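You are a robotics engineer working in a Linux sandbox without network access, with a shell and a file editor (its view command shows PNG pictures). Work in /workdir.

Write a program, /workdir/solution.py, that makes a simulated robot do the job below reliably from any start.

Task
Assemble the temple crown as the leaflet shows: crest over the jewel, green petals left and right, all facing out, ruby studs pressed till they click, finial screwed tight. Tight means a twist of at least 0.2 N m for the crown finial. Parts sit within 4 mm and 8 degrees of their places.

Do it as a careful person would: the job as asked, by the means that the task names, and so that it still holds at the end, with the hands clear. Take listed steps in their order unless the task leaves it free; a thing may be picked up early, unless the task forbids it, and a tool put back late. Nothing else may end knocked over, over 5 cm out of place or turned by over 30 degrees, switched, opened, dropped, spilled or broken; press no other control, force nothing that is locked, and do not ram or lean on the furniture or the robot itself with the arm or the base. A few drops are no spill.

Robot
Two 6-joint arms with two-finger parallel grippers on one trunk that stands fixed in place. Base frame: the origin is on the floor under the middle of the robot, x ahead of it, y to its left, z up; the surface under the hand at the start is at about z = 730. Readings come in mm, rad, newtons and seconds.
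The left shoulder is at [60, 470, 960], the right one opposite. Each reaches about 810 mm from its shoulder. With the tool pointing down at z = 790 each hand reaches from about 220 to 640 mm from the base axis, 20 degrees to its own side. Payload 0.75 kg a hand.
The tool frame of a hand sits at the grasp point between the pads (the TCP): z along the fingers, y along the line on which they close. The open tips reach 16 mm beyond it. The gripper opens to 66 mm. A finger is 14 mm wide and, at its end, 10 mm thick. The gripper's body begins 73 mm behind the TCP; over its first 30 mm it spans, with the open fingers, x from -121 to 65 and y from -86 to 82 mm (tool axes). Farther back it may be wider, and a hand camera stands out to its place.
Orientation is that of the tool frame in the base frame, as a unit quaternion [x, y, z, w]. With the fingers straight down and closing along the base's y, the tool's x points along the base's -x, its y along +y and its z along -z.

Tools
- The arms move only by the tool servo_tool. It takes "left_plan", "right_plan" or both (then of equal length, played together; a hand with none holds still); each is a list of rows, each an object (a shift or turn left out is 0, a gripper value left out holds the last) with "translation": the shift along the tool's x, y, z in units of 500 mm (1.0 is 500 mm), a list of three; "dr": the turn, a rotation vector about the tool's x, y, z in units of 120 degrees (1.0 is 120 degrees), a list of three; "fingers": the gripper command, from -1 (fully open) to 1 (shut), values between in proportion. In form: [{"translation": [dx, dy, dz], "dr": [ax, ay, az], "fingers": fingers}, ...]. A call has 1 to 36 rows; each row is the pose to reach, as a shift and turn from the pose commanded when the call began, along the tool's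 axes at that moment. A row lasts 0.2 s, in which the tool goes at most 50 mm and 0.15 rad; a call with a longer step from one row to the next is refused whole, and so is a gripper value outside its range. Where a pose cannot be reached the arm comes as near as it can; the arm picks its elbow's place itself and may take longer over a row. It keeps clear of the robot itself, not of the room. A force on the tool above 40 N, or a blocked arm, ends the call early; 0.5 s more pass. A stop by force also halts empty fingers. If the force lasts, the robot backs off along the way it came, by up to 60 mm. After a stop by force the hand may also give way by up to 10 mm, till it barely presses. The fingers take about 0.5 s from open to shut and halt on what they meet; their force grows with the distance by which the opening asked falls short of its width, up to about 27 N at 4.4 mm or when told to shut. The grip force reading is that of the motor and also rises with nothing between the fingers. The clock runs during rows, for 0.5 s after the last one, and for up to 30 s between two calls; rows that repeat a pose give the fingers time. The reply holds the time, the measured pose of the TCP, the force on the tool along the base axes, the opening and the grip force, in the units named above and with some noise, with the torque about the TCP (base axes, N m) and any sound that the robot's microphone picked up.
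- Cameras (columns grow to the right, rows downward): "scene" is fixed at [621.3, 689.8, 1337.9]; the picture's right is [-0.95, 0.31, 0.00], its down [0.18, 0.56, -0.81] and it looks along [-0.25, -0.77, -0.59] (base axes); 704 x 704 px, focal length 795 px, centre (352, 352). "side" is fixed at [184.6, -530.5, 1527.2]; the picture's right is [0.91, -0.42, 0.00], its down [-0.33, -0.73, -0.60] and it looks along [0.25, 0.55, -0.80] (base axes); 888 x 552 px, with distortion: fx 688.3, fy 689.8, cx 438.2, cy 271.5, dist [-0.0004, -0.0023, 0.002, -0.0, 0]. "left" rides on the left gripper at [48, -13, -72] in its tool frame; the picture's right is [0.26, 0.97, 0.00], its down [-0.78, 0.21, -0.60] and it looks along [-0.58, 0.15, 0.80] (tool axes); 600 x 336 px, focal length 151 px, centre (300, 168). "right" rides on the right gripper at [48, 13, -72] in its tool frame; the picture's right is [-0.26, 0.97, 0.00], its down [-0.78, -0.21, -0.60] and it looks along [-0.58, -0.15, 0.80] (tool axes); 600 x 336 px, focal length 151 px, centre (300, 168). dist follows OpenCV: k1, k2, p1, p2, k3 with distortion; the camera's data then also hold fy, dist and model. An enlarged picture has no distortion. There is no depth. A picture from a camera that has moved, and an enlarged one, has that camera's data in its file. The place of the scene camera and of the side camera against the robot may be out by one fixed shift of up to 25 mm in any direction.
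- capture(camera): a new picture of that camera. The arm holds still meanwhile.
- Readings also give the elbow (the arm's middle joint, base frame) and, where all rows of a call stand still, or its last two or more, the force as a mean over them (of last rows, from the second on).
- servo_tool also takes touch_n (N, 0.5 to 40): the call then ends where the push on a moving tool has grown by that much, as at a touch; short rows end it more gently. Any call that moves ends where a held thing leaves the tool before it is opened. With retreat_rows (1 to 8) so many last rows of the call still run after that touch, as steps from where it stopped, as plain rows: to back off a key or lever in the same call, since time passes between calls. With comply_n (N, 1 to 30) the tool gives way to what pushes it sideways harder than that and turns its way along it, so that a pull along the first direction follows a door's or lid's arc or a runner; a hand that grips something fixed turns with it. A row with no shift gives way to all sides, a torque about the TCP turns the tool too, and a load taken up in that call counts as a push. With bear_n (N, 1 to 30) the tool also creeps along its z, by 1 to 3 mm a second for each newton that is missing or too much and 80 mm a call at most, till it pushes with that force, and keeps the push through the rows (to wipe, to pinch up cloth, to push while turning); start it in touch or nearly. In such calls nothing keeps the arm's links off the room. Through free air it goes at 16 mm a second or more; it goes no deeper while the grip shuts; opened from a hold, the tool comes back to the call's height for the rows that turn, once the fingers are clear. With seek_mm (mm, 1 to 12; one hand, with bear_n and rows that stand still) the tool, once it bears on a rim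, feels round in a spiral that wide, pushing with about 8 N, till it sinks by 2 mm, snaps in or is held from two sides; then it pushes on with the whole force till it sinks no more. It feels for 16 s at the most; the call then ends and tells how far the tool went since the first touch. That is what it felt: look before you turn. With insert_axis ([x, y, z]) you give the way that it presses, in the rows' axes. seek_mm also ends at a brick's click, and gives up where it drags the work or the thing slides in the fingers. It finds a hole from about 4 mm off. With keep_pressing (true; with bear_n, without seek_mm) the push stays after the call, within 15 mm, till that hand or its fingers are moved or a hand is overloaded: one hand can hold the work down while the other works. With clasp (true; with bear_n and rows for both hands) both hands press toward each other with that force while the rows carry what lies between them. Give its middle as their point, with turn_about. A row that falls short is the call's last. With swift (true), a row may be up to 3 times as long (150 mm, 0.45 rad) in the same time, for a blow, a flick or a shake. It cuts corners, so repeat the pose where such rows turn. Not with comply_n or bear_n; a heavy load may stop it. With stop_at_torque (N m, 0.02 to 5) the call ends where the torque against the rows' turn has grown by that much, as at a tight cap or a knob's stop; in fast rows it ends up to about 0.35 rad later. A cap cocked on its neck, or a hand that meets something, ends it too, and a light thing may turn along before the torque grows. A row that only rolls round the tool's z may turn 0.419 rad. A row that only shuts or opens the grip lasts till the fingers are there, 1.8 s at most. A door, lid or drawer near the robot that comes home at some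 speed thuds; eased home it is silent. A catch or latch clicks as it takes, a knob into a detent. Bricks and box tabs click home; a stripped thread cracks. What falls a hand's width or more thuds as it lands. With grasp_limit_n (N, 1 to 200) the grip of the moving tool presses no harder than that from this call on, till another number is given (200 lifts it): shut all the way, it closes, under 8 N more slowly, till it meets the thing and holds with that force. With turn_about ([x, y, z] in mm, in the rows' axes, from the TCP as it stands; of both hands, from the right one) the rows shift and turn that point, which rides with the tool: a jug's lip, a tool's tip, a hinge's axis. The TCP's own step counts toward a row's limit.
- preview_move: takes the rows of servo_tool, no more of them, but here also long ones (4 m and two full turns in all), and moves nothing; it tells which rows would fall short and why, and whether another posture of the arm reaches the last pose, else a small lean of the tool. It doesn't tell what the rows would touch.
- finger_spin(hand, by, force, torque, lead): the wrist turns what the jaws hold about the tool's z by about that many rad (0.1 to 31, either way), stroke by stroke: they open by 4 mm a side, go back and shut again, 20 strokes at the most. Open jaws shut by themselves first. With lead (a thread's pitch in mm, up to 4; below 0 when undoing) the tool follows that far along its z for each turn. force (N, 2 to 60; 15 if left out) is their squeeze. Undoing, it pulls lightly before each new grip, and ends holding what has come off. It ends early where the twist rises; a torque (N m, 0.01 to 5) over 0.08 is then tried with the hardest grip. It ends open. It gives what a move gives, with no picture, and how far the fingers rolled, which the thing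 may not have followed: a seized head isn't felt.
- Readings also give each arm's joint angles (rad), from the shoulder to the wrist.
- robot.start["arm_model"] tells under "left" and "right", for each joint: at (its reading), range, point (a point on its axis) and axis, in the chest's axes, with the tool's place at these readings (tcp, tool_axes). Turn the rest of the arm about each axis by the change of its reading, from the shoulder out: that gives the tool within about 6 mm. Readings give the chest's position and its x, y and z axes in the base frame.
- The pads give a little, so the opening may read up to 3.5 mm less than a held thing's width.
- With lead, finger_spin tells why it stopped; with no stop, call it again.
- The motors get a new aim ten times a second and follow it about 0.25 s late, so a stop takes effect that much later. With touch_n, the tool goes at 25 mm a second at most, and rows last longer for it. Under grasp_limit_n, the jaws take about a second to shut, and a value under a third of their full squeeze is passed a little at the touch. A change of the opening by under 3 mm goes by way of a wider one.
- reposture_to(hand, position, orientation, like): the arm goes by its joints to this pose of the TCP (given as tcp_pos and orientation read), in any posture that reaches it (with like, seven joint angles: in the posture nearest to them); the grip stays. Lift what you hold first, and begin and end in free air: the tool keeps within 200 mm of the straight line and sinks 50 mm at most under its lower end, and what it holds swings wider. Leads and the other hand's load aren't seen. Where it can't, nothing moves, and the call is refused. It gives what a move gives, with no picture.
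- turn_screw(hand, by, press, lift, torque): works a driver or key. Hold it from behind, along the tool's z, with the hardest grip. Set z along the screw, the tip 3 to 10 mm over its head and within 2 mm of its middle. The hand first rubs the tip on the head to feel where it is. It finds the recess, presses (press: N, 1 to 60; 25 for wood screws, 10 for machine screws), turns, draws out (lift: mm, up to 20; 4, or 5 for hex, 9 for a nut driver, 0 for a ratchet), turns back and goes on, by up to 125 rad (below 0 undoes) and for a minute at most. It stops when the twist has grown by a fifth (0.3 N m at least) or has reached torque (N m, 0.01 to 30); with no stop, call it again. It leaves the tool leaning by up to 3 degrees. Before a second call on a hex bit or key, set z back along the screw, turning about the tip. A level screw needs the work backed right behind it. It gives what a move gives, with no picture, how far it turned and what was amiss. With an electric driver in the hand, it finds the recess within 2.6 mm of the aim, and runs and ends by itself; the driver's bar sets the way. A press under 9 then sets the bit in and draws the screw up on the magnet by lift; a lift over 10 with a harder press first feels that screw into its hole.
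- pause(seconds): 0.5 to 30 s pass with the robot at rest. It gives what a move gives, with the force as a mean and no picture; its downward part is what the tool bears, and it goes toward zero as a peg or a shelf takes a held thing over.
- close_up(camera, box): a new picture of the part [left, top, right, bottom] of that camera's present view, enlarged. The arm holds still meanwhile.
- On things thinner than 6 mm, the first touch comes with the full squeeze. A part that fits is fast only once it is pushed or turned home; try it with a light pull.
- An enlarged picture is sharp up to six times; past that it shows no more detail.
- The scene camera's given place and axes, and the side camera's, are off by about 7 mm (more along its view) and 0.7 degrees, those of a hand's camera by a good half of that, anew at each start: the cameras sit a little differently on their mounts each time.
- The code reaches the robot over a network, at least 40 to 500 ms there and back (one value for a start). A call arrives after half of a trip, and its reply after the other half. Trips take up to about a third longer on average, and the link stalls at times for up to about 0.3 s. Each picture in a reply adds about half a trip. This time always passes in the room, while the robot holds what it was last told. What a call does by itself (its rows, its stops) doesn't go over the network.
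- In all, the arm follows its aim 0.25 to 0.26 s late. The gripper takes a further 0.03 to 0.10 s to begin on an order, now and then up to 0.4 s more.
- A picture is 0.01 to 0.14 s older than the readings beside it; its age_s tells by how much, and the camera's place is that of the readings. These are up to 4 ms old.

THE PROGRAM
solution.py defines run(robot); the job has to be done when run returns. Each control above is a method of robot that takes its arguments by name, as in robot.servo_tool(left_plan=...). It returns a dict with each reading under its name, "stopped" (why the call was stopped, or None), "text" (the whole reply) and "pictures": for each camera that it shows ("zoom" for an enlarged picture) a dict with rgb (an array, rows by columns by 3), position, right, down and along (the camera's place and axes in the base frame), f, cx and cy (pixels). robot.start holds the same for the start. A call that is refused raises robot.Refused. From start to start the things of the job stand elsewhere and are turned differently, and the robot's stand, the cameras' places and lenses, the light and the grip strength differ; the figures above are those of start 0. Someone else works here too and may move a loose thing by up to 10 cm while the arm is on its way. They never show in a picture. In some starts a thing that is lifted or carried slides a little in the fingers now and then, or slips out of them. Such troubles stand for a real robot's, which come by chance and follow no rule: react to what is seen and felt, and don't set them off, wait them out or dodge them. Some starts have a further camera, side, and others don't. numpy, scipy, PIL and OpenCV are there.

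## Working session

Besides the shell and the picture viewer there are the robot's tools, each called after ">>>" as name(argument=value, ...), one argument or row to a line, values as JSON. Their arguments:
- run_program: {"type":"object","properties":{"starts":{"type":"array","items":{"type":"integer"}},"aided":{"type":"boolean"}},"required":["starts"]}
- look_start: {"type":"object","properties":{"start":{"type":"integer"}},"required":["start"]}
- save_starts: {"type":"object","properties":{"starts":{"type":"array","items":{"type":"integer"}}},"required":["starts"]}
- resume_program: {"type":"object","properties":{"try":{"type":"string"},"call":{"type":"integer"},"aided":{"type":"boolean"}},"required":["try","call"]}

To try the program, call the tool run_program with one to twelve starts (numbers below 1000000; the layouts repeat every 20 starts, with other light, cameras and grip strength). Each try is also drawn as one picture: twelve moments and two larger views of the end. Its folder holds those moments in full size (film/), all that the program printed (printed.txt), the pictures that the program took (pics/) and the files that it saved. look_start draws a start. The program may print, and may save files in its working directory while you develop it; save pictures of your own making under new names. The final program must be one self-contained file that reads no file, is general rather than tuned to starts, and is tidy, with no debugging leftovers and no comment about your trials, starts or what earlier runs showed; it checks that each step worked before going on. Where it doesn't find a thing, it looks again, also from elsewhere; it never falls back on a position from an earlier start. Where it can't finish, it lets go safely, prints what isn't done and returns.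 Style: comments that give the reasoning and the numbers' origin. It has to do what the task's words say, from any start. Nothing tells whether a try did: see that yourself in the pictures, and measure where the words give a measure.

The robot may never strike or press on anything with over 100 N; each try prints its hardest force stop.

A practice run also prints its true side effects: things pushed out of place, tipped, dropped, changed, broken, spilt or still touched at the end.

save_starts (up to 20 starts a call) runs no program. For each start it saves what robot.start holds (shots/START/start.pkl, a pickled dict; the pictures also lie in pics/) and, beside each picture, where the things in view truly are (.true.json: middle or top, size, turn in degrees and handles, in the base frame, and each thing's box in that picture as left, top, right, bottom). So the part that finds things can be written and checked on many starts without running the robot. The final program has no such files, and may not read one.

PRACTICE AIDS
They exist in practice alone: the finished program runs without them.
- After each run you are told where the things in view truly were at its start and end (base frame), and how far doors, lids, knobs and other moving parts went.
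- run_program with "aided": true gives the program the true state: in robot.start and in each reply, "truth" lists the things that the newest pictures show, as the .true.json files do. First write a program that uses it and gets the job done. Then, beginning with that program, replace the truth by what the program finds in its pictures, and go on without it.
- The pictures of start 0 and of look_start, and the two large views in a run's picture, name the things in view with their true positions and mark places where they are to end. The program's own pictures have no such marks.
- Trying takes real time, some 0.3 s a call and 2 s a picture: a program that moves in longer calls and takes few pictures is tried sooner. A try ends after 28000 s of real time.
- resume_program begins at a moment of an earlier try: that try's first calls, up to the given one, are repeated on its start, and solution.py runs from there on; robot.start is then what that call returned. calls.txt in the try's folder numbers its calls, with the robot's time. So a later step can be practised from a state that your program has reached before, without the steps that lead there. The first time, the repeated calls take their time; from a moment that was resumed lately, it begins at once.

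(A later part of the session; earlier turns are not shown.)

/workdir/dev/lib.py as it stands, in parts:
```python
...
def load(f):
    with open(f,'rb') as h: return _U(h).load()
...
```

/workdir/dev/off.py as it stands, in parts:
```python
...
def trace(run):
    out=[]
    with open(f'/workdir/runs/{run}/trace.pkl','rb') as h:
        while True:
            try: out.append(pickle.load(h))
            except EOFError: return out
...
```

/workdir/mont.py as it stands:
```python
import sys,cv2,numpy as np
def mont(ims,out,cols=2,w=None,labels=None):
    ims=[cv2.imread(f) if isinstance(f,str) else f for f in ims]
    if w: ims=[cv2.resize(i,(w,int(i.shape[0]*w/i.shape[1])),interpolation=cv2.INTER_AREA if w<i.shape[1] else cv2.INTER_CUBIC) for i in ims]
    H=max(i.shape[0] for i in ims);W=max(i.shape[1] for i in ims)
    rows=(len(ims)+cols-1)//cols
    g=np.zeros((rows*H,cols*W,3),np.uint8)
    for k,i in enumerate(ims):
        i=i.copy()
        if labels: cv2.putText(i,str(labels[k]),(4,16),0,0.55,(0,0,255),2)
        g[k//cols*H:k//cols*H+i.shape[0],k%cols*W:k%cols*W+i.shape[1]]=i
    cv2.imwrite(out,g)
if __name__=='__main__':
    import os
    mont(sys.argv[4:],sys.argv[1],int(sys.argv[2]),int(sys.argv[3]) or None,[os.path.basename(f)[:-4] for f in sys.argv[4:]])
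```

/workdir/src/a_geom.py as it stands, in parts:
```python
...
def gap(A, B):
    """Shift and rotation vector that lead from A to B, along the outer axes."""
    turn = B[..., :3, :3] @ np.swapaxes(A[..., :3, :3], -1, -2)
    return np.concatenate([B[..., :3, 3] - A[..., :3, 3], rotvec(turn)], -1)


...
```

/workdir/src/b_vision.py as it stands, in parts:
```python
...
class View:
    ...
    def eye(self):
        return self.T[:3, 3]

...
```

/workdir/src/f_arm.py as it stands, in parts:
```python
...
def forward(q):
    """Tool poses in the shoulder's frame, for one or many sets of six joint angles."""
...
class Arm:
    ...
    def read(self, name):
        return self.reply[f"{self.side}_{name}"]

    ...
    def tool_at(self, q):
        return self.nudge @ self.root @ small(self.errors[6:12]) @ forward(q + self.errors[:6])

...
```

```bash
cd /workdir; cat dev/off.py summ.py t15.py dev/sh.sh build.sh ed.py; ls runs | tail -20; ls runs/015_start0 | head -50
```

```text
# offline environment: all sources + dev lib
import glob,os
os.environ.setdefault('OMP_NUM_THREADS','1')
for _f in sorted(glob.glob('/workdir/src/[a-z]_*.py')): exec(compile(open(_f).read(),_f,'exec'))
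exec(open('/workdir/dev/lib.py').read().replace("LOG=open('log.txt','w')","LOG=sys.stdout"))
sys.path.insert(0,'/workdir')
from mont import mont
def draw(view,E=None,scale=1,col=(0,255,0),img=None,r=1):
    if img is None: img=cv2.resize(view.rgb[...,::-1],None,fx=scale,fy=scale,interpolation=cv2.INTER_CUBIC).copy()
    if E is not None and len(E):
        E=E[view.sees(E[:,:3],-50)]
        for u in (view.project(E[:,:3])+0.5)*scale-0.5: cv2.circle(img,(int(u[0]*8),int(u[1]*8)),int(r*8),col,-1,cv2.LINE_AA,3)
    return img
def ol(shape,T,view): return placed(T,shape.outline(apply(inv(T),view.eye)))
def crop(view,img,P,half,scale=1):
    u=((view.project(P)+.5)*scale).astype(int); im=cv2.copyMakeBorder(img,half,half,half,half,cv2.BORDER_CONSTANT)
    u=np.clip(u,0,np.array(img.shape[1::-1])); return im[u[1]:u[1]+2*half,u[0]:u[0]+2*half]
def rectify(view,P,half=(35,35),k=10,normal=None):
    """picture resampled on the vertical plane through P; grid every 5 mm"""
    n=unit((view.eye-P)*[1,1,0]) if normal is None else normal; e=np.cross(Z,n)
    a,b=np.meshgrid(np.arange(-half[0],half[0],1/k),np.arange(half[1],-half[1],-1/k))
    Q=P+a[...,None]*e+b[...,None]*Z
    im=sample(view.rgb,view.project(Q))[...,::-1].copy()
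    for x in range(-half[0]//5*5,half[0],5): cv2.line(im,(int((x+half[0])*k),0),(int((x+half[0])*k),8 if x%10 else 16),(0,255,255))
    return im
def trace(run):
    out=[]
    with open(f'/workdir/runs/{run}/trace.pkl','rb') as h:
        while True:
            try: out.append(pickle.load(h))
            except EOFError: return out
def plot(series,size=(1700,150),lim=None,labels=()):
    """series: list of panels; each a list of (y array, colour)"""
    ims=[]
    for k,panel in enumerate(series):
        im=np.full((size[1],size[0],3),255,np.uint8); lo=min(np.min(y) for y,c in panel); hi=max(np.max(y) for y,c in panel)
        if lim: lo,hi=lim[k] if isinstance(lim,list) else lim
        f=lambda v:(size[1]-5-(v-lo)/(hi-lo+1e-9)*(size[1]-10))
        for g in range(int(lo//5*5),int(hi)+1,5): cv2.line(im,(0,int(f(g))),(size[0],int(f(g))),(120,)*3 if g==0 else (225,)*3)
        for y,c in panel:
            pts=np.c_[np.linspace(5,size[0]-5,len(y)),f(np.asarray(y))].astype(np.int32); cv2.polylines(im,[pts],False,c,1,cv2.LINE_AA)
            for p in pts: cv2.circle(im,tuple(map(int,p)),2,c,-1)
        cv2.putText(im,f'{labels[k] if labels else k} {lo:.0f}..{hi:.0f}',(5,14),0,0.5,(0,0,0)); cv2.rectangle(im,(0,0),(size[0]-1,size[1]-1),(0,0,0)); ims.append(im)
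    cv2.imwrite('/workdir/v/a.png',np.vstack(ims))
KINDS={k.name:k for k in (BASE,RED_PETAL,GREEN_PETAL,CREST,HALO,WIDE_TIER,ROUND_TIER,RING,SMALL_TIER,STUD,FINIAL)}
def overlay(f,size=450,zoom=1.25,fit=True,all=False,kind=None,prior=None):
    v=load(f) if isinstance(f,str) else f; name,T=v.things[0]; sh=(kind or KINDS[name]).shape; v.solids=[]
    if fit:
        ft=fit_outline([v],sh.outline,T,(8,5,3,2),belief(2,2) if prior is None else prior); T=ft.T
    m=apply(T,sh.middle); k=size/2/(sh.radius*zoom*v.f/norm(m-v.eye))
    img=draw(v,ol(sh,T,v),k,r=1.2)
    if all:
        for n,TT in v.things[1:]: img=draw(v,ol(KINDS[n].shape,TT,v),k,(255,255,0),img,1)
    im=crop(v,img,m,size//2,k).copy(); cv2.putText(im,(os.path.basename(f)[:9] if isinstance(f,str) else '')+(f' {ft.share:.2f}' if fit else ''),(3,14),0,0.5,(0,0,255)); return im
def sheet(ims,cols,out='/workdir/v/a.png'):
    ims=list(ims); ims+=[ims[0]*0]*(-len(ims)%cols); cv2.imwrite(out,np.vstack([np.hstack(ims[i:i+cols]) for i in range(0,len(ims),cols)]))
def refine(make,x0,views,step=0.6,rounds=3,prior=None):
    """coordinate search of shape parameters; views: [(view,T)]"""
    views=[list(v) for v in views]; x=np.array(x0,float)
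    def score(x,keep=False):
        sh=make(x); tot=0;n=0
        for p in views:
            v,T=p; f=fit_outline([v],sh.outline,T,(4,3,2) if keep else (2,),belief(2,2) if prior is None else prior)
            if keep: p[1]=f.T
            E=ol(sh,f.T,v); E=E[v.shows(E[:,:3],['me'])]; u,nn,ok=find_edges(v,E,3); r=((u-v.project(E[:,:3]))*nn).sum(1)
            tot+=(ok*np.exp(-r**2/2/0.8**2)).mean()
        return tot/len(views)
    for r in range(rounds):
        best=score(x,True); best=score(x)
        for i in range(len(x)):
            for s in (1,-1):
                moved=False
                while True:
                    y=x.copy(); y[i]+=s*step; sc=score(y)
                    if sc>best+1e-4: best,x,moved=sc,y,True
                    else: break
                if moved: break
        print(np.round(x,2).tolist(),round(best,3)); step*=0.55
    return x,views
def with_fingers(f):
    v=load(f); fi=[T for o,_,T in v.solids if o in('left','right')]; so=[]
    for side in('left','right'):
        Ts=[T for o,_,T in v.solids if o==side]; so+=[(side,sh,T) for sh,T in zip([FINGERS[1],FINGERS[-1],HAND_BODY,LINK,LINK],Ts)]
    v.solids=so+[(o,KINDS[o].shape,T) for o,_,T in v.solids if o in KINDS and norm(T[:3,3]-v.things[0][1][:3,3])>0.01]
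    return v
import sys,re
for r in sys.argv[1:]:
    print('---',r); cur=None
    for l in open(f'/workdir/runs/{r}/log.txt'):
        if '==' in l:
            if cur: print(cur)
            cur=re.sub(r'\s+',' ',l.strip().replace('== ','')); 
        elif cur:
            if 'nudge' in l: cur+=' N'
            elif 'sink to' in l and 'to -1' not in l: cur+=' +' if 'True' in l else ' -'
            elif '!!' in l: cur+=' CLICK' if 'click' in l else ' STOP' if 'stopped' in l else ' !'+l[l.index('['   ,5):][:60].strip()
            elif 'press' in l: cur+=' p'
            elif 'fit' in l and float(l.split(' v ')[1].split()[1])<0.45: cur+=' lowfit('+l.split('fit')[1].split()[0]+')'
            elif 'Trouble' in l or 'Error' in l: cur+=' '+l.strip()[:90]
    print(cur)
exec(open('dev/off.py').read())
def show(run,ck,a,b):
    J=load(f'runs/{run}/ck_{ck}.pkl'); A={x.side:x for x in J.arms}
    for t in trace(run):
        if a<=t['n']<=b:
            x=A[t['side']]; print(t['n'],t['by'][0][:5],t['by'][1][:5],len(t['aims']),'aim',x.tool_at(t['aims'][-1])[:3,3],'tool',x.tool_at(t['q'])[:3,3],'e',((t['aims'][-1]-t['q'])*1e3).round().astype(int),'F',t['F'],'q',t['q'].round(2).tolist() if t['n']==a else '')
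if __name__=='__main__':
    exec(open('src/j_finder.py').read())
    for s in sys.argv[1:]:
        r,c,a,b=s.split(','); show(r,int(c),int(a),int(b)); print()
show () 
{ 
    awk -v a=$2 -v b=$3 '{split($1,x,"["); n=x[2]+0; if(n>=a&&n<=b) print}' runs/$1/log.txt | cut -c1-170
}
#!/bin/bash
# build.sh [tail file]: concatenates the sources (and a development tail) into solution.py
cd /workdir
python3 - "$@" <<'P'
import sys,glob
parts=[open(f).read().strip('\n') for f in sorted(glob.glob('src/[a-z]_*.py'))+sys.argv[1:]]
open('solution.py','w').write('\n\n\n'.join(parts)+'\n')
P
python3 -m py_compile solution.py
def sub(f,a,b,n=1):
    f='/workdir/'+f; s=open(f).read(); assert a in s,(f,a); open(f,'w').write(s.replace(a,b) if n==0 else s.replace(a,b,n))
def between(f,a,b,new):
    """replaces from the start of a up to (not including) b; b=None: to the end"""
    f='/workdir/'+f; s=open(f).read(); i=s.index(a); j=len(s) if b is None else s.index(b,i+1); open(f,'w').write(s[:i]+new+s[j:])
010_start1
010_start14
010_start19
011_start0
011_start1
011_start19
012_start0
012_start2
013_start0
013_start1
013_start14
013_start19
013_start20
013_start39
014_start0
014_start2
015_start0
015_start1
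015_start14
015_start39
calls.txt
ck_155.pkl
ck_194.pkl
ck_230.pkl
ck_268.pkl
ck_307.pkl
ck_346.pkl
ck_37.pkl
ck_395.pkl
ck_448.pkl
ck_493.pkl
ck_547.pkl
ck_589.pkl
ck_692.pkl
ck_739.pkl
ck_77.pkl
ck_803.pkl
ck_864.pkl
ck_899.pkl
ck_900.pkl
film
film.png
log.txt
p0040_0_crest.pkl
p0047_0_crest.pkl
p0060_0_crest.pkl
p0060_1_crest.pkl
p0077_0_crest.pkl
p0080_0_redpetal.pkl
p0083_0_redpetal.pkl
p0097_0_redpetal.pkl
p0097_1_redpetal.pkl
p0112_0_redpetal.pkl
p0116_0_redpetal.pkl
p0121_0_redpetal.pkl
p0134_0_redpetal.pkl
p0134_1_redpetal.pkl
p0134_2_redpetal.pkl
p0155_0_redpetal.pkl
p0159_0_redpetal.pkl
p0162_0_redpetal.pkl
p0177_0_redpetal.pkl
p0177_1_redpetal.pkl
p0194_0_redpetal.pkl
p0197_0_redpetal.pkl
p0201_0_redpetal.pkl
p0215_0_redpetal.pkl
p0215_1_redpetal.pkl
p0230_0_redpetal.pkl
p0233_0_redpetal.pkl
```

View /workdir/start0/pics/000_scene.png

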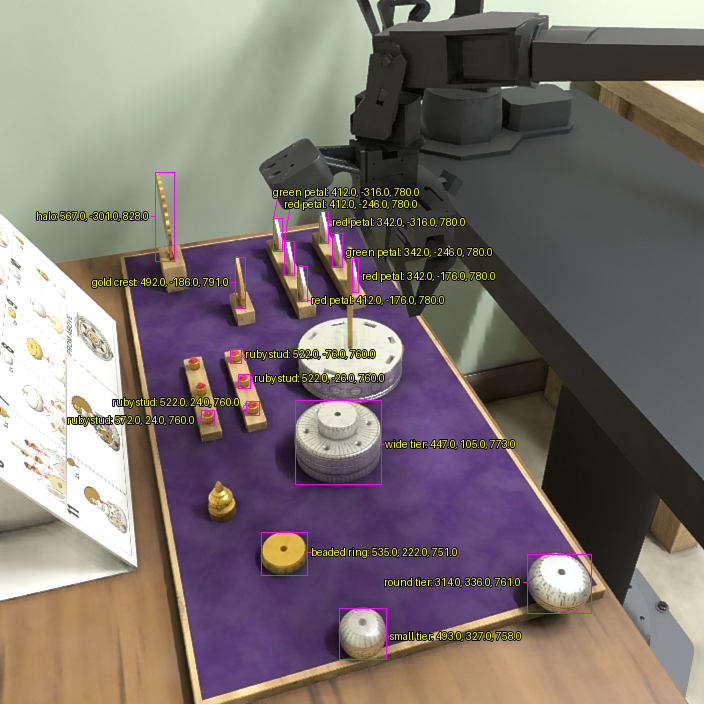

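```bash
cd /workdir; python3 summ.py 015_start14 015_start39 015_start1| cut -c1-150; ls runs/015_start14/film runs/015_start14/ck_*; python3 - <<'E'
import json,glob
for s in range(20):
    T={}
    for f in glob.glob(f'shots/{s}/pics/*.true.json'):
        for t in json.load(open(f))['things']: T[(t['name'],tuple(round(x) for x in t['centre']))]=t
    c=[k[1] for k in T if k[0]=='gold crest']
    o=(c[0][0]-100,c[0][1]+160) if c else None
    print(s,o,sorted([(k[1][0]-o[0],k[1][1]-o[1]) for k in T if k[0]=='green petal']) if o else '')
E
```

```text
--- 015_start14
[37 52] crest [ 100. -160. 20.] -> [-52. 0. 36.] R 2.2 lean -23 + p p
[76 98] red petal [ -50. -150. 20.] -> [ -50. -150. 20.] R -0.3 lean 0 + p
[115 148] red petal [ -50. -150. 20.] -> [36.9 36.6 35.8] L 2.7 lean 30 + p p
[153 198] red petal [ 20. -150. 20.] -> [-36. 37.2 36. ] R 4.3 lean 23 + p p
[192 247] red petal [ 20. -220. 20.] -> [ 37.6 -36.5 35.9] R 1.2 lean 30 + p p
[228 295] red petal [ -50. -290. 20.] -> [-36.3 -34.8 36. ] R 1.1 lean 30 + p p
[264 335] green petal [ 20. -290. 20.] -> [ 1.5 54.2 36.2] R 3.0 lean 38 + p p
[298 375] green petal [ -50. -220. 20.] -> [ 1. -50.3 35.8] R 0.6 lean -30 + p p lowfit(green)
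[333 424] wide tier [-11. 260. 0.] -> [ 1.1 2.3 35.7] L 0.6 lean 30 + p
[377 488] ruby stud [130. 50. 12.] -> [ 1.8 35.6 73.8] L 0.6 lean 23 + !['heard: snap'] p p p p p p p STOP p
[423 538] ruby stud [180. 50. 12.] -> [-26.5 19.6 74.1] L 3.5 lean 23 + !['heard: snap'] p p p p p p p p !['heard: pop']
[463 583] ruby stud [130. -50. 12.] -> [-27.2 -14.3 74.1] R 3.0 lean 23 + !['heard: snap'] p p p p p p p p STOP
[506 636] ruby stud [180. -50. 12.] -> [ 2. -30.9 74. ] R 1.9 lean -38 + !['heard: snap'] p p p p p p p STOP p lowfit(ruby)
[553 700] ruby stud [180. 0. 12.] -> [ 30. -13.6 74.2] R 5.7 lean 45 + p p p p p p p p lowfit(ruby)
[606 763] ruby stud [130. 0. 12.] -> [31.1 20.6 74.1] L 2.4 lean -23 + !['heard: snap'] p p p p p p p !['heard: pop'] p lowfit(ruby)
[659 827] round tier [ 31. 452. -15.] -> [ 1.9 4.4 91.6] L -0.2 lean -7 + p
[700 878] beaded ring [191. 211. -0.5] -> [ 2. 3.8 123.7] L -0.0 lean 15 + p
[742 929] small tier [-93. 356. -0.5] -> [ 2.1 3.9 136.7] L 0.1 lean -15 + p
--- 015_start39
[38 56] wide tier [-48. 155. 0.] -> [ 0. 0. 36.] L 0.6 lean 30 - N p !['heard: thud']
[73 102] ruby stud [130. -50. 12.] -> [-28.4 16.8 74. ] R 0.3 lean 23 !['heard: snap'] + p p p p p p p p !['heard: pop']
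[117 163] ruby stud [180. -50. 12.] -> [-28.6 -16.3 74.6] R 1.0 lean 30 + !['heard: snap'] p p p p p p p STOP p lowfit(ruby)
[164 223] round tier [-66. 270. 0.] -> [-0.3 0.4 92.3] L 0.2 lean -15 + p
[203 282] beaded ring [ 55. 187. -0.5] -> [ 0. 0.7 124.3] L 0.1 lean 15 + p
[238 328] small tier [139. 186. -0.5] -> [ -0.4 0.2 137.3] L 0.2 lean -15 + p
--- 015_start1
[37 62] crest [ 100. -160. 20.] -> [-52. 0. 36.] R 2.2 lean -23 + p p
[77 119] red petal [ -50. -150. 20.] -> [ -50. -150. 20.] R -0.3 lean 0 + p
[112 171] red petal [ -50. -150. 20.] -> [36.9 36.9 36.1] L 3.7 lean 30 STOP lowfit(red) - N - N - N - N - N - N - N - N - N - N raise Trouble(f"the {
runs/015_start14/ck_153.pkl
runs/015_start14/ck_192.pkl
runs/015_start14/ck_228.pkl
runs/015_start14/ck_264.pkl
runs/015_start14/ck_298.pkl
runs/015_start14/ck_333.pkl
runs/015_start14/ck_37.pkl
runs/015_start14/ck_377.pkl
runs/015_start14/ck_423.pkl
runs/015_start14/ck_463.pkl
runs/015_start14/ck_506.pkl
runs/015_start14/ck_553.pkl
runs/015_start14/ck_606.pkl
runs/015_start14/ck_659.pkl
runs/015_start14/ck_700.pkl
runs/015_start14/ck_742.pkl
runs/015_start14/ck_76.pkl
runs/015_start14/ck_779.pkl
runs/015_start14/ck_780.pkl

runs/015_start14/film:
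00_0s.png
01_40s.png
02_77s.png
03_119s.png
04_167s.png
05_232s.png
06_323s.png
07_455s.png
08_625s.png
09_745s.png
10_870s.png
11_979s.png
0 (392, -26) [(-50, -220), (20, -290)]
1 (342, 24) [(-50, -220), (20, -290)]
2 (392, -26) [(-50, -220), (20, -290)]
3 (342, 24) [(-50, -220), (20, -290)]
4 (392, -26) [(-50, -220), (20, -290)]
5 (342, -76) [(-50, -220), (20, -290)]
6 (392, 24) [(-50, -220), (20, -290)]
7 (342, 24) [(-50, -220), (20, -290)]
8 (392, -26) [(-50, -220), (20, -290)]
9 (342, 24) [(-50, -220), (20, -290)]
10 (342, -76) [(-50, -220), (20, -290)]
11 (342, 24) [(-50, -220), (20, -290)]
12 (392, -76) [(-50, -220), (20, -290)]
13 (342, 24) [(-50, -220), (20, -290)]
14 (392, 24) [(-50, -220), (20, -290)]
15 (392, -26) [(-50, -220), (20, -290)]
16 (342, 24) [(-50, -220), (20, -290)]
17 (392, -26) [(-50, -220), (20, -290)]
18 (342, -76) [(-50, -220), (20, -290)]
19 (392, -26) [(-50, -220), (20, -290)]
```

View /workdir/runs/015_start14/film.png

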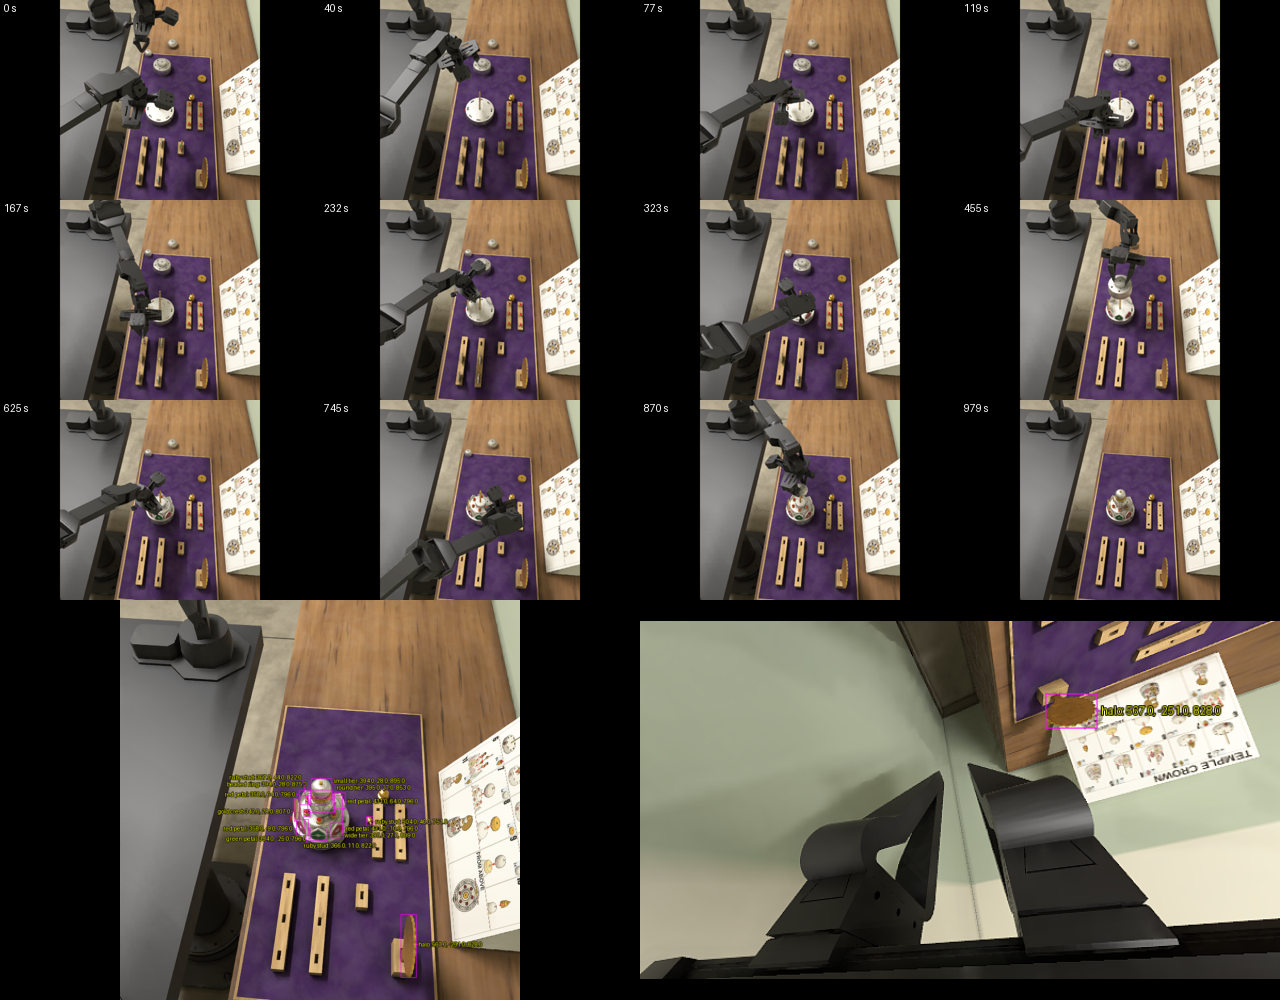

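```bash
cd /workdir; source dev/sh.sh; show 015_start14 354 377 | head -40; echo; show 015_start14 553 606 | head -60; cat runs/015_start14/printed.txt | tail -30 | cut -c1-250
```

```text
[356 459]   descend [ -0.7   1.2 143.4] -> [ -0.2   0.4 135.2] in 3 turn [ 0.7 -0.7 -0.7]
[358 461]   sink to 131 True [ -0.5   0.4 129.5] in 2 F [0.5, -1.5, -0.4]
[371 481]   sink to -1 False [ 0.4 -1.2  0.5] in 13 F [-2.4, 3.7, 7.1]
[372 483]    press 4 [ 0.6 -1.2  0.2] F [-2.2, 3.1, 9.2] w 40.1
[374 485]   grip 48.1 w 47.7 f 0.1 moved [ 0.8 -0.3  1.7]
[377 488]   fit wide tier 1 v 291 0.72 [-0.1 -0.2  0.9] [-0.2  0.1 -0.7]
[377 488]   truth [([394.0, 27.0, 809.0], 89.0, 0)] model [393.6  26.7 808.7] base [1.7 2.9] -0.21046131550348968
[377 488] checkpoint 377 
[377 488] == ruby stud [130.  50.  12.] -> [ 1.8 35.6 73.8] L 0.6 lean 23

[553 700]   fit ruby stud 1 v 23 0.31 [ 0.1  0.1 -0.4] [0.3 0.1 0.4]
[553 700]   truth [] model [393.1  -5.5 822.4] base [1.5 4. ] -0.31628288732967097
[553 700] checkpoint 553 
[553 700] == ruby stud [180.   0.  12.] -> [ 30.  -13.6  74.2] R 5.7 lean 45
[556 706]   fit ruby stud 1 v 77 0.46 [-0.2  0.1  0.3] [ 0.7 -1.4 -1.8]
[559 709]   fit ruby stud 1 v 81 0.49 [-0.5  0.1  0.3] [ 0.5  0.5 -0.9]
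[562 712]   descend [-0.5 -1.  18.5] -> [-0.1 -0.6 -2.7] in 3 turn [ 0.3 -0.4 -0.3]
[563 714]   grip 0 w 10.8 f 32.4 moved [0.1 1.  0.2]
[573 725]   fit base 2 v 1453 0.61 [ 0.5  0.5 -0.2] [-0.1  0.   0.2]
[573 725]   fit wide tier 2 v 707 0.63 [-0.   0.4  0.1] [0.  0.  0.3]
[573 725]   fit ruby stud 2 v 113 0.72 [-0.3  1.1  0.6] [-2.4 -1.5  0.1]
[590 743]   descend [-1.7 -0.7 20. ] -> [-1.2 -1.6  1.3] in 17 turn [ 0.1  1.2 -0.5]
[590 743]   sink to 3 True [-1.2 -1.6  1.3] in 0 F [-5.7, -4.1, 2.7]
[592 745]   sink to -1 False [ 0.4 -0.1  1.2] in 2 F [-3.6, -3.1, 4.3]
[593 747]    press 4 [0.6 0.2 1.2] F [-1.5, -1.6, 9.6] w 10.8
[594 748]    press 8 [0.6 0.3 1.1] F [-3.3, -3.4, 13.0] w 10.8
[595 749]    press 12 [0.7 0.3 1.1] F [-4.2, -3.7, 17.9] w 10.8
[596 750]    press 16 [0.6 0.3 1. ] F [3.0, 2.8, 21.9] w 10.8
[597 752]    press 20 [0.7 0.4 1. ] F [-1.4, -1.6, 25.8] w 10.8
[598 753]    press 24 [0.6 0.5 0.9] F [-2.8, -1.3, 29.7] w 10.8
[599 754]    press 28 [0.6 0.5 0.8] F [0.9, -0.3, 34.2] w 10.8
[600 755]    press 32 [0.6 0.5 0.8] F [3.7, 3.1, 38.4] w 10.8
[602 758]   grip 18.8 w 19.0 f 0.1 moved [-0.2  0.2  1.8]
[606 763]   fit ruby stud 1 v 50 0.34 [ 1.6 -1.3  1.3] [ 0.6 -3.7 -0.3]
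[606 763]   truth [] model [422.7  11.7 822.2] base [2.  4.5] -0.12287487757556326
[606 763] checkpoint 606 
[606 763] == ruby stud [130.   0.  12.] -> [31.1 20.6 74.1] L 2.4 lean -23
```

```bash
cd /workdir; python3 t15.py 015_start14,553,556,592 | cut -c1-170; python3 t15.py 015_start39,38,56,70 | cut -c1-170
```

```text
557 steer desce 2 aim [172.2  -7.9  49.2] tool [176.4  -8.1  57.9] e [  6   8   9 -16  -8  22] F [1.2 0.5 1.6] q 
558 steer desce 1 aim [170.2  -5.6  41.6] tool [173.7  -6.9  48.8] e [  4   9   9  18 -16 -21] F [-0.8 -0.9  2.3] q 
560 steer desce 2 aim [170.4  -5.3  29.4] tool [174.   -6.3  37.2] e [  4  10   5  18  -9 -20] F [1.9 0.3 1.8] q 
561 steer desce 1 aim [170.3  -5.2  24.2] tool [172.1  -5.4  29.1] e [  3   6   6  -4 -12   1] F [-3.3 -0.9  1.8] q 
562 steer desce 1 aim [171.7  -5.7  22.5] tool [173.7  -6.2  27.6] e [  3   7   6   9 -14  -2] F [-2.7 -2.7  3.5] q 
563 follo grip 2 aim [171.7  -5.7  22.5] tool [173.8  -5.2  27.8] e [  3   5   6 -17  -7  13] F [-0.4  0.1  1.9] q 
564 follo glide 5 aim [174.2  -2.8  55.2] tool [173.5  -5.1  40.6] e [  2 -26  11  -2  -4   4] F [ 7.3  6.9 -4.7] q 
565 follo glide 2 aim [174.1  -2.9  59.4] tool [173.   -5.6  43.3] e [  2 -27   8  -1  -2   0] F [ 6.1  4.8 -3.7] q 
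566 follo glide 1 aim [176.9  -5.9  73.5] tool [173.9  -4.4  58.2] e [ -3 -30  16 -18  -6  13] F [ 7.1  6.3 -4.2] q 
567 follo swing 14 aim [ 40.1 -16.9 134.8] tool [ 38.2 -14.1 136.1] e [ -7   1   4   4   2 -10] F [-8.9 -6.1  0.6] q 
569 steer desce 2 aim [ 34.6 -23.9 114.5] tool [ 34.2 -19.4 120.3] e [ -7   0  21   2  -3 -13] F [1.4 1.  1.6] q 
570 steer desce 1 aim [ 35.4 -23.7 106.9] tool [ 34.  -19.7 112.1] e [ -7   0  20   4  -7 -15] F [-3.7 -1.8  1.3] q 
571 steer desce 1 aim [ 36.1 -23.6 104.8] tool [ 34.5 -19.3 110.2] e [ -8  -3  25   3 -11 -18] F [-3.6 -2.   0.8] q 
574 steer desce 1 aim [ 38.1 -23.9  95.7] tool [ 37.1 -20.8  99.9] e [-7 10  0  8  7 -9] F [-3.2 -0.6  2.3] q 
575 steer desce 1 aim [ 39.6 -21.6  98.8] tool [ 36.2 -19.  100.4] e [-8  8 -9  1  5 -9] F [-9.2 -6.8  1.4] q 
576 steer desce 1 aim [ 40.4 -22.2  96.5] tool [ 36.9 -19.1  99.1] e [ -8   5   0   1  -1 -10] F [-9.  -6.2  1.1] q 
577 steer desce 1 aim [ 39.5 -23.   96.7] tool [ 37.  -19.1  99.1] e [ -8   3   4   1   3 -11] F [-2.6 -1.4  0.9] q 
578 steer desce 1 aim [ 39.2 -23.4  96.7] tool [ 37.1 -19.9  99. ] e [-7  5  0  1  6 -8] F [-1.2 -0.8  0.9] q 
579 steer desce 1 aim [ 38.6 -23.1  97.4] tool [ 37.1 -20.   99. ] e [ -7   1   6   6   3 -10] F [-2.9 -1.7  0.3] q 
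580 steer desce 1 aim [ 38.3 -23.   97.7] tool [ 36.  -20.4  99.5] e [ -6   1   5   1  -1 -10] F [-8.3 -5.5  0.9] q 
581 steer desce 1 aim [ 39.1 -22.5  97.6] tool [ 37.2 -19.5  98.8] e [-6 -2  9  0 -2 -7] F [-2.2 -2.5  1.2] q 
582 steer desce 1 aim [ 38.4 -23.5  97.3] tool [ 37.  -19.7  98.8] e [-6 -4 12 -2  0 -8] F [0.7 0.1 0.1] q 
583 steer desce 1 aim [ 38.  -23.2  97.8] tool [ 37.  -19.8  98.7] e [-6 -4 12  1  2 -7] F [-0.1  1.5  0.5] q 
584 steer desce 1 aim [ 37.8 -23.3  97.8] tool [ 37.1 -19.9  98.6] e [-6 -4 12  1  3 -7] F [ 0.3  0.1 -0.1] q 
585 steer desce 1 aim [ 37.6 -23.3  98. ] tool [ 37.1 -20.   98.5] e [-5  0  4  0  9 -5] F [-0.1  0.9  0.1] q 
586 steer desce 1 aim [ 37.3 -23.4  98.2] tool [ 36.  -20.6  99.7] e [ -6  -4  14   3  -4 -10] F [-8.2 -7.4  0.8] q 
587 steer desce 1 aim [ 38.2 -22.7  98.1] tool [ 37.5 -19.8  97.1] e [-6 -8 16  5  0 -5] F [ 0.3  1.6 -0.6] q 
588 steer desce 1 aim [ 34.9 -24.9  89.1] tool [ 35.1 -21.4  90.1] e [-4 -5 11 -6  5 -4] F [-1.6  0.2  2.8] q 
589 steer desce 1 aim [ 36.3 -23.9  88.7] tool [ 35.  -21.8  90.1] e [ -4  -4  13   0  -7 -10] F [-3.2 -3.4  1.4] q 
590 steer desce 1 aim [ 37.7 -22.4  88.7] tool [ 35.5 -21.5  90. ] e [ -4  -2   8   3 -10 -14] F [-5.7 -4.1  2.7] q 
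591 follo glide 1 aim [ 37.7 -22.4  85.9] tool [ 36.9 -20.5  89.9] e [-3  3  9  1 -6 -9] F [0.4 0.5 1.8] q 
592 follo glide 1 aim [ 37.7 -22.4  83. ] tool [ 37.  -20.3  89.7] e [ -3   6   9  -1  -8 -11] F [-3.6 -3.1  4.3] q 

59 steer desce 1 aim [ -4.    0.2 233.7] tool [ -3.3   1.1 235.5] e [-4  1  6  8 -8 -6] F [ 1.5 -2.  -0.5] q 
60 steer desce 1 aim [ -3.6   0.2 231.3] tool [ -2.2   1.8 234.4] e [ -3   1   9   3 -12  -2] F [-1.7  2.1 -1.5] q 
61 steer desce 1 aim [ -4.3  -0.4 229.2] tool [ -1.9   0.4 232. ] e [-3 -1  9 -4 -6 -1] F [ 1.3 -0.7  1.1] q 
62 steer desce 1 aim [ -5.    0.7 227.8] tool [ -3.4   1.3 227.8] e [-2  1 -2 -3  4  0] F [ 0.   0.8 -1.7] q 
63 steer desce 1 aim [ -4.    0.2 228.1] tool [ -3.1   1.2 227.7] e [-2 -1  1 -1 -3  4] F [ 1.6 -3.2  0.4] q 
64 follo glide 1 aim [ -4.    0.2 226.1] tool [ -3.1   1.2 227.6] e [-2  0  6  0 -8  1] F [ 0.3 -0.1  0.1] q 
65 follo glide 1 aim [ -4.    0.2 224.1] tool [ -2.9   1.  227. ] e [ -2   1   9   2 -10  -1] F [ 0.8 -0.8  0.7] q 
66 press enter 3 aim [ -6.9   2.4 212.5] tool [ -3.6   1.1 222.6] e [-2 12  5 -8  9  7] F [ 1.8 -2.1  2.7] q 
67 follo glide 5 aim [ -3.9   0.2 212.1] tool [ -3.    1.  216.6] e [-2  5  5  0 -7  0] F [ 0.5 -0.2  0.6] q 
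68 press put 3 aim [ -6.4   2.2 202.8] tool [ -4.4   2.8 207.9] e [-2  7  2 -5  0  5] F [ 0.   0.  -0.7] q 
69 follo glide 2 aim [ -3.9   0.1 207.2] tool [ -3.    1.2 208.2] e [-2  0  4  1 -6 -2] F [ 0.6 -1.5 -0.2] q 
70 follo grip 2 aim [ -3.9   0.1 207.2] tool [ -2.2   1.1 207.3] e [-2 -2  2 -6 -3  5] F [ 1.8 -3.6  1.5] q 
```

```bash
cd /workdir
cat > t16.py <<'E'
exec(open('dev/off.py').read())
exec(open('src/j_finder.py').read())
R=[]
for run in ('015_start0','015_start14','015_start39','015_start1'):
    J=load(sorted(glob.glob(f'runs/{run}/ck_*.pkl'),key=lambda f:int(f.split('_')[-1][:-4]))[1]); A={x.side:x for x in J.arms}
    for t in trace(run):
        x=A[t['side']]; da=x.tool_at(t['aims'][-1])[2,3]-x.tool_at(t['a0'])[2,3]; dq=x.tool_at(t['q'])[2,3]-x.tool_at(t['q0'])[2,3]
        R.append((t['by'][0]+'/'+t['by'][1]+'/'+t['by'][2],t['side'],da,dq,*t['F'],t['w']))
import collections
G=collections.defaultdict(list)
for r in R: G[(r[0],r[1])].append(r[2:])
for k,v in sorted(G.items()):
    v=np.array(v); mv=np.abs(v[:,1])>1.5
    if len(v)>8: print(k,len(v),'Fz moving',np.percentile(v[mv,4],[2,16,50,84,98]) if mv.sum()>3 else '','still',np.percentile(v[~mv,4],[2,16,50,84,98]) if (~mv).sum()>3 else '')
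E
python3 t16.py; grep -h "snap" -B3 runs/015_start14/log.txt | cut -c1-130 | head -30
```

```text
('follow/glide/let_go', 'left') 20 Fz moving [-2.8 -2.2 -2.   1.4 10.6] still [-4.5 -3.1 -2.   7.3  9.6]
('follow/glide/let_go', 'right') 24 Fz moving  still [-3.5 -3.  -2.1  5.1  6.6]
('follow/glide/lift', 'left') 128 Fz moving [-9.8 -3.8 -3.1 -2.4 -1.3] still [-3.  -2.8 -1.8  4.8  6.9]
('follow/glide/lift', 'right') 115 Fz moving [-4.7 -3.8 -3.1 -2.5 -2.3] still 
('follow/glide/sink', 'left') 172 Fz moving [-0.1  0.4  1.5  2.7  8.7] still [ 0.2  1.7  7.1 10.4 12.3]
('follow/glide/sink', 'right') 107 Fz moving [1.4 1.8 2.3 3.5 6.2] still [ 0.5  1.8  4.9  8.1 11.7]
('follow/grip/g', 'left') 41 Fz moving [-1.8 -1.8 -1.5  0.8  4.3] still [-2.6 -1.5  1.8  4.  11.4]
('follow/grip/g', 'right') 48 Fz moving [-2.7 -2.3 -1.5  1.2  1.5] still [-2.8 -2.   2.3  4.8  6.5]
('follow/swing/travel', 'left') 74 Fz moving [-4.  -2.4  0.2  1.8  2.9] still 
('follow/swing/travel', 'right') 84 Fz moving [-2.6 -1.7  0.3  2.1  3. ] still 
('press/enter/put', 'left') 13 Fz moving  still [11.3 11.7 14.1 15.9 16.4]
('press/put/carry', 'left') 64 Fz moving [-0.5  1.1  2.8 12.6 18.1] still [ 5.1 12.1 16.6 31.7 37.6]
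('press/put/carry', 'right') 93 Fz moving [ 2.7  3.4 12.8 17.2 17.8] still [ 3.7 12.3 17.2 31.2 37.2]
('steer/descend/g', 'left') 531 Fz moving [-1.8  0.6  1.5  2.2  2.8] still [-3.2 -2.2 -0.6  2.4 19.6]
('steer/descend/g', 'right') 356 Fz moving [0.2 1.  1.6 2.3 2.8] still [-0.1  0.5  1.4  2.2  4.1]
[399 511]   fit ruby stud 3 v 61 0.48 [ 0.5 -0.7 -0.1] [-2.  -0.5  0.1]
[402 515]   descend [-0.2 -0.6 20.2] -> [-0.2 -0.3  9. ] in 3 turn [-0.3 -0.2 -0.9]
[406 519]   sink to 3 True [-0.2 -1.   1.1] in 4 F [2.2, 0.1, 2.7]
[407 520]    !! servo_tool None ['heard: snap']
--
[443 559]   fit ruby stud 3 v 125 0.71 [ 1.1 -1.1 -0.4] [-0.8 -1.3 -0. ]
[447 565]   descend [ 2.4  0.4 19.7] -> [0.  0.4 4.7] in 4 turn [ 0.1 -0.7 -0.3]
[448 566]   sink to 3 True [0.1 0.3 2.2] in 1 F [-2.1, 1.1, 1.5]
[450 568]    !! servo_tool None ['heard: snap']
--
[483 610]   fit ruby stud 2 v 71 0.53 [ 0.6  0.6 -0.6] [0.4 0.8 0. ]
[487 615]   descend [-0.7  1.9 19.4] -> [ 0.6 -0.1  6.8] in 4 turn [ 0.2 -0.3 -0.3]
[490 618]   sink to 3 True [0.1 1.  1.7] in 3 F [0.7, -0.5, 2.7]
[491 619]    !! servo_tool None ['heard: snap']
--
[530 673]   fit ruby stud 2 v 94 0.69 [-0.   1.  -0.7] [ 1.6 -0.3  0. ]
[535 679]   descend [ 0.4 -0.2 19.2] -> [0.2 0.5 4.7] in 5 turn [ 0.1  0.6 -1.7]
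[537 681]   sink to 3 True [0.3 0.5 1.2] in 2 F [0.2, -2.2, 3.3]
[538 682]    !! servo_tool None ['heard: snap']
--
[637 801]   fit ruby stud 3 v 78 0.49 [-0.1 -0.2 -1. ] [ 2.  -3.4  0.4]
[640 806]   descend [ 0.2 -0.7 20.6] -> [ 0.4 -0.4  9.3] in 3 turn [ 0.2 -0.  -0. ]
[643 809]   sink to 3 True [-0.1 -0.4  2.8] in 3 F [0.7, -1.1, 2.6]
[644 810]    !! servo_tool None ['heard: snap']
```

```bash
cd /workdir; cat > t17.py <<'E'
exec(open('dev/off.py').read())
def jac(q):
    return (gap(forward(q),forward(q+1e-5*np.eye(6)))/1e-5)   # rows: joints
for run in ('015_start0','015_start14','015_start39'):
  for side in('left','right'):
    T=[t for t in trace(run) if t['side']==side and t['ok']]
    tau=np.array([jac(t['q'])@np.r_[t['F'],t['M']*1e3] for t in T])/1e3; e=np.array([t['aims'][-1]-t['q'] for t in T]); q=np.array([t['q'] for t in T]); dq=np.array([t['q']-t['q0'] for t in T])
    free=np.array([t['by'][0]=='steer' or t['by'][1]=='swing' or t['by'][2]=='lift' for t in T])
    out=[]
    for j in range(6):
        A=np.c_[tau[:,j],np.ones(len(T))]; c=np.linalg.lstsq(A,e[:,j],rcond=None)[0]; r=e[:,j]-A@c
        p=tau[free&(dq[:,j]>0.004),j]; m=tau[free&(dq[:,j]<-0.004),j]
        out.append(f'K{-1/c[0]:.0f} o{c[1]*1e3:.0f} r{r.std()*1e3:.1f} +{-np.median(p):.2f}/{1.48*np.median(abs(p-np.median(p))):.2f} {-np.median(m):.2f}/{1.48*np.median(abs(m-np.median(m))):.2f}')
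    print(run[4:],side[0],' | '.join(out))
E
python3 t17.py
```

```text
start0 l K252 o1 r5.2 +0.12/0.28 -0.37/0.28 | K219 o-7 r10.4 +0.55/0.78 -1.07/1.26 | K257 o8 r8.2 +1.09/0.64 -1.20/0.61 | K76 o-2 r8.7 +-0.05/0.13 0.04/0.18 | K217 o-7 r7.5 +-0.05/0.70 0.21/0.52 | K22 o0 r7.2 +0.03/0.03 -0.03/0.02
start0 r K400 o-0 r4.9 +0.06/0.51 -0.05/0.33 | K225 o-4 r7.8 +0.59/0.53 -1.34/0.67 | K257 o8 r6.8 +0.84/0.40 -1.10/0.52 | K77 o-2 r6.7 +-0.12/0.12 0.06/0.14 | K173 o-7 r6.2 +-0.03/0.30 0.03/0.32 | K12 o-1 r6.6 +0.05/0.03 -0.05/0.03
start14 l K384 o-0 r13.2 +0.09/0.25 -0.06/0.40 | K396 o29 r41.2 +0.45/0.68 -1.28/0.53 | K298 o10 r13.4 +0.68/0.49 -1.02/0.78 | K211 o30 r52.0 +-0.04/0.12 -0.00/0.13 | K221 o3 r12.5 +-0.00/0.58 0.09/0.26 | K11 o-13 r32.8 +0.04/0.03 -0.04/0.03
start14 r K219 o1 r4.9 +0.08/0.48 -0.10/0.35 | K238 o-4 r8.6 +0.64/0.64 -1.34/0.43 | K249 o6 r8.0 +0.88/0.37 -0.95/0.58 | K62 o-2 r7.8 +-0.05/0.13 0.07/0.11 | K289 o-5 r6.3 +0.05/0.46 0.01/0.39 | K17 o1 r7.2 +0.03/0.02 -0.02/0.03
start39 l K192 o-1 r4.4 +0.22/0.28 0.00/0.33 | K268 o-5 r9.9 +0.54/0.63 -1.19/0.93 | K265 o2 r8.3 +0.94/0.80 -0.82/0.54 | K62 o4 r6.6 +-0.08/0.13 0.04/0.19 | K2010 o-1 r6.8 +0.05/0.41 0.15/0.38 | K26 o-2 r4.6 +0.03/0.03 -0.03/0.03
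start39 r K224 o1 r4.2 +0.09/0.13 -0.08/0.27 | K231 o-5 r7.9 +0.65/0.81 -1.14/1.04 | K241 o5 r7.6 +0.89/0.35 -1.28/0.70 | K46 o3 r7.5 +-0.07/0.15 0.09/0.05 | K225 o-6 r7.1 +-0.06/0.83 0.18/0.22 | K42 o-1 r6.4 +0.03/0.01 -0.02/0.01
```

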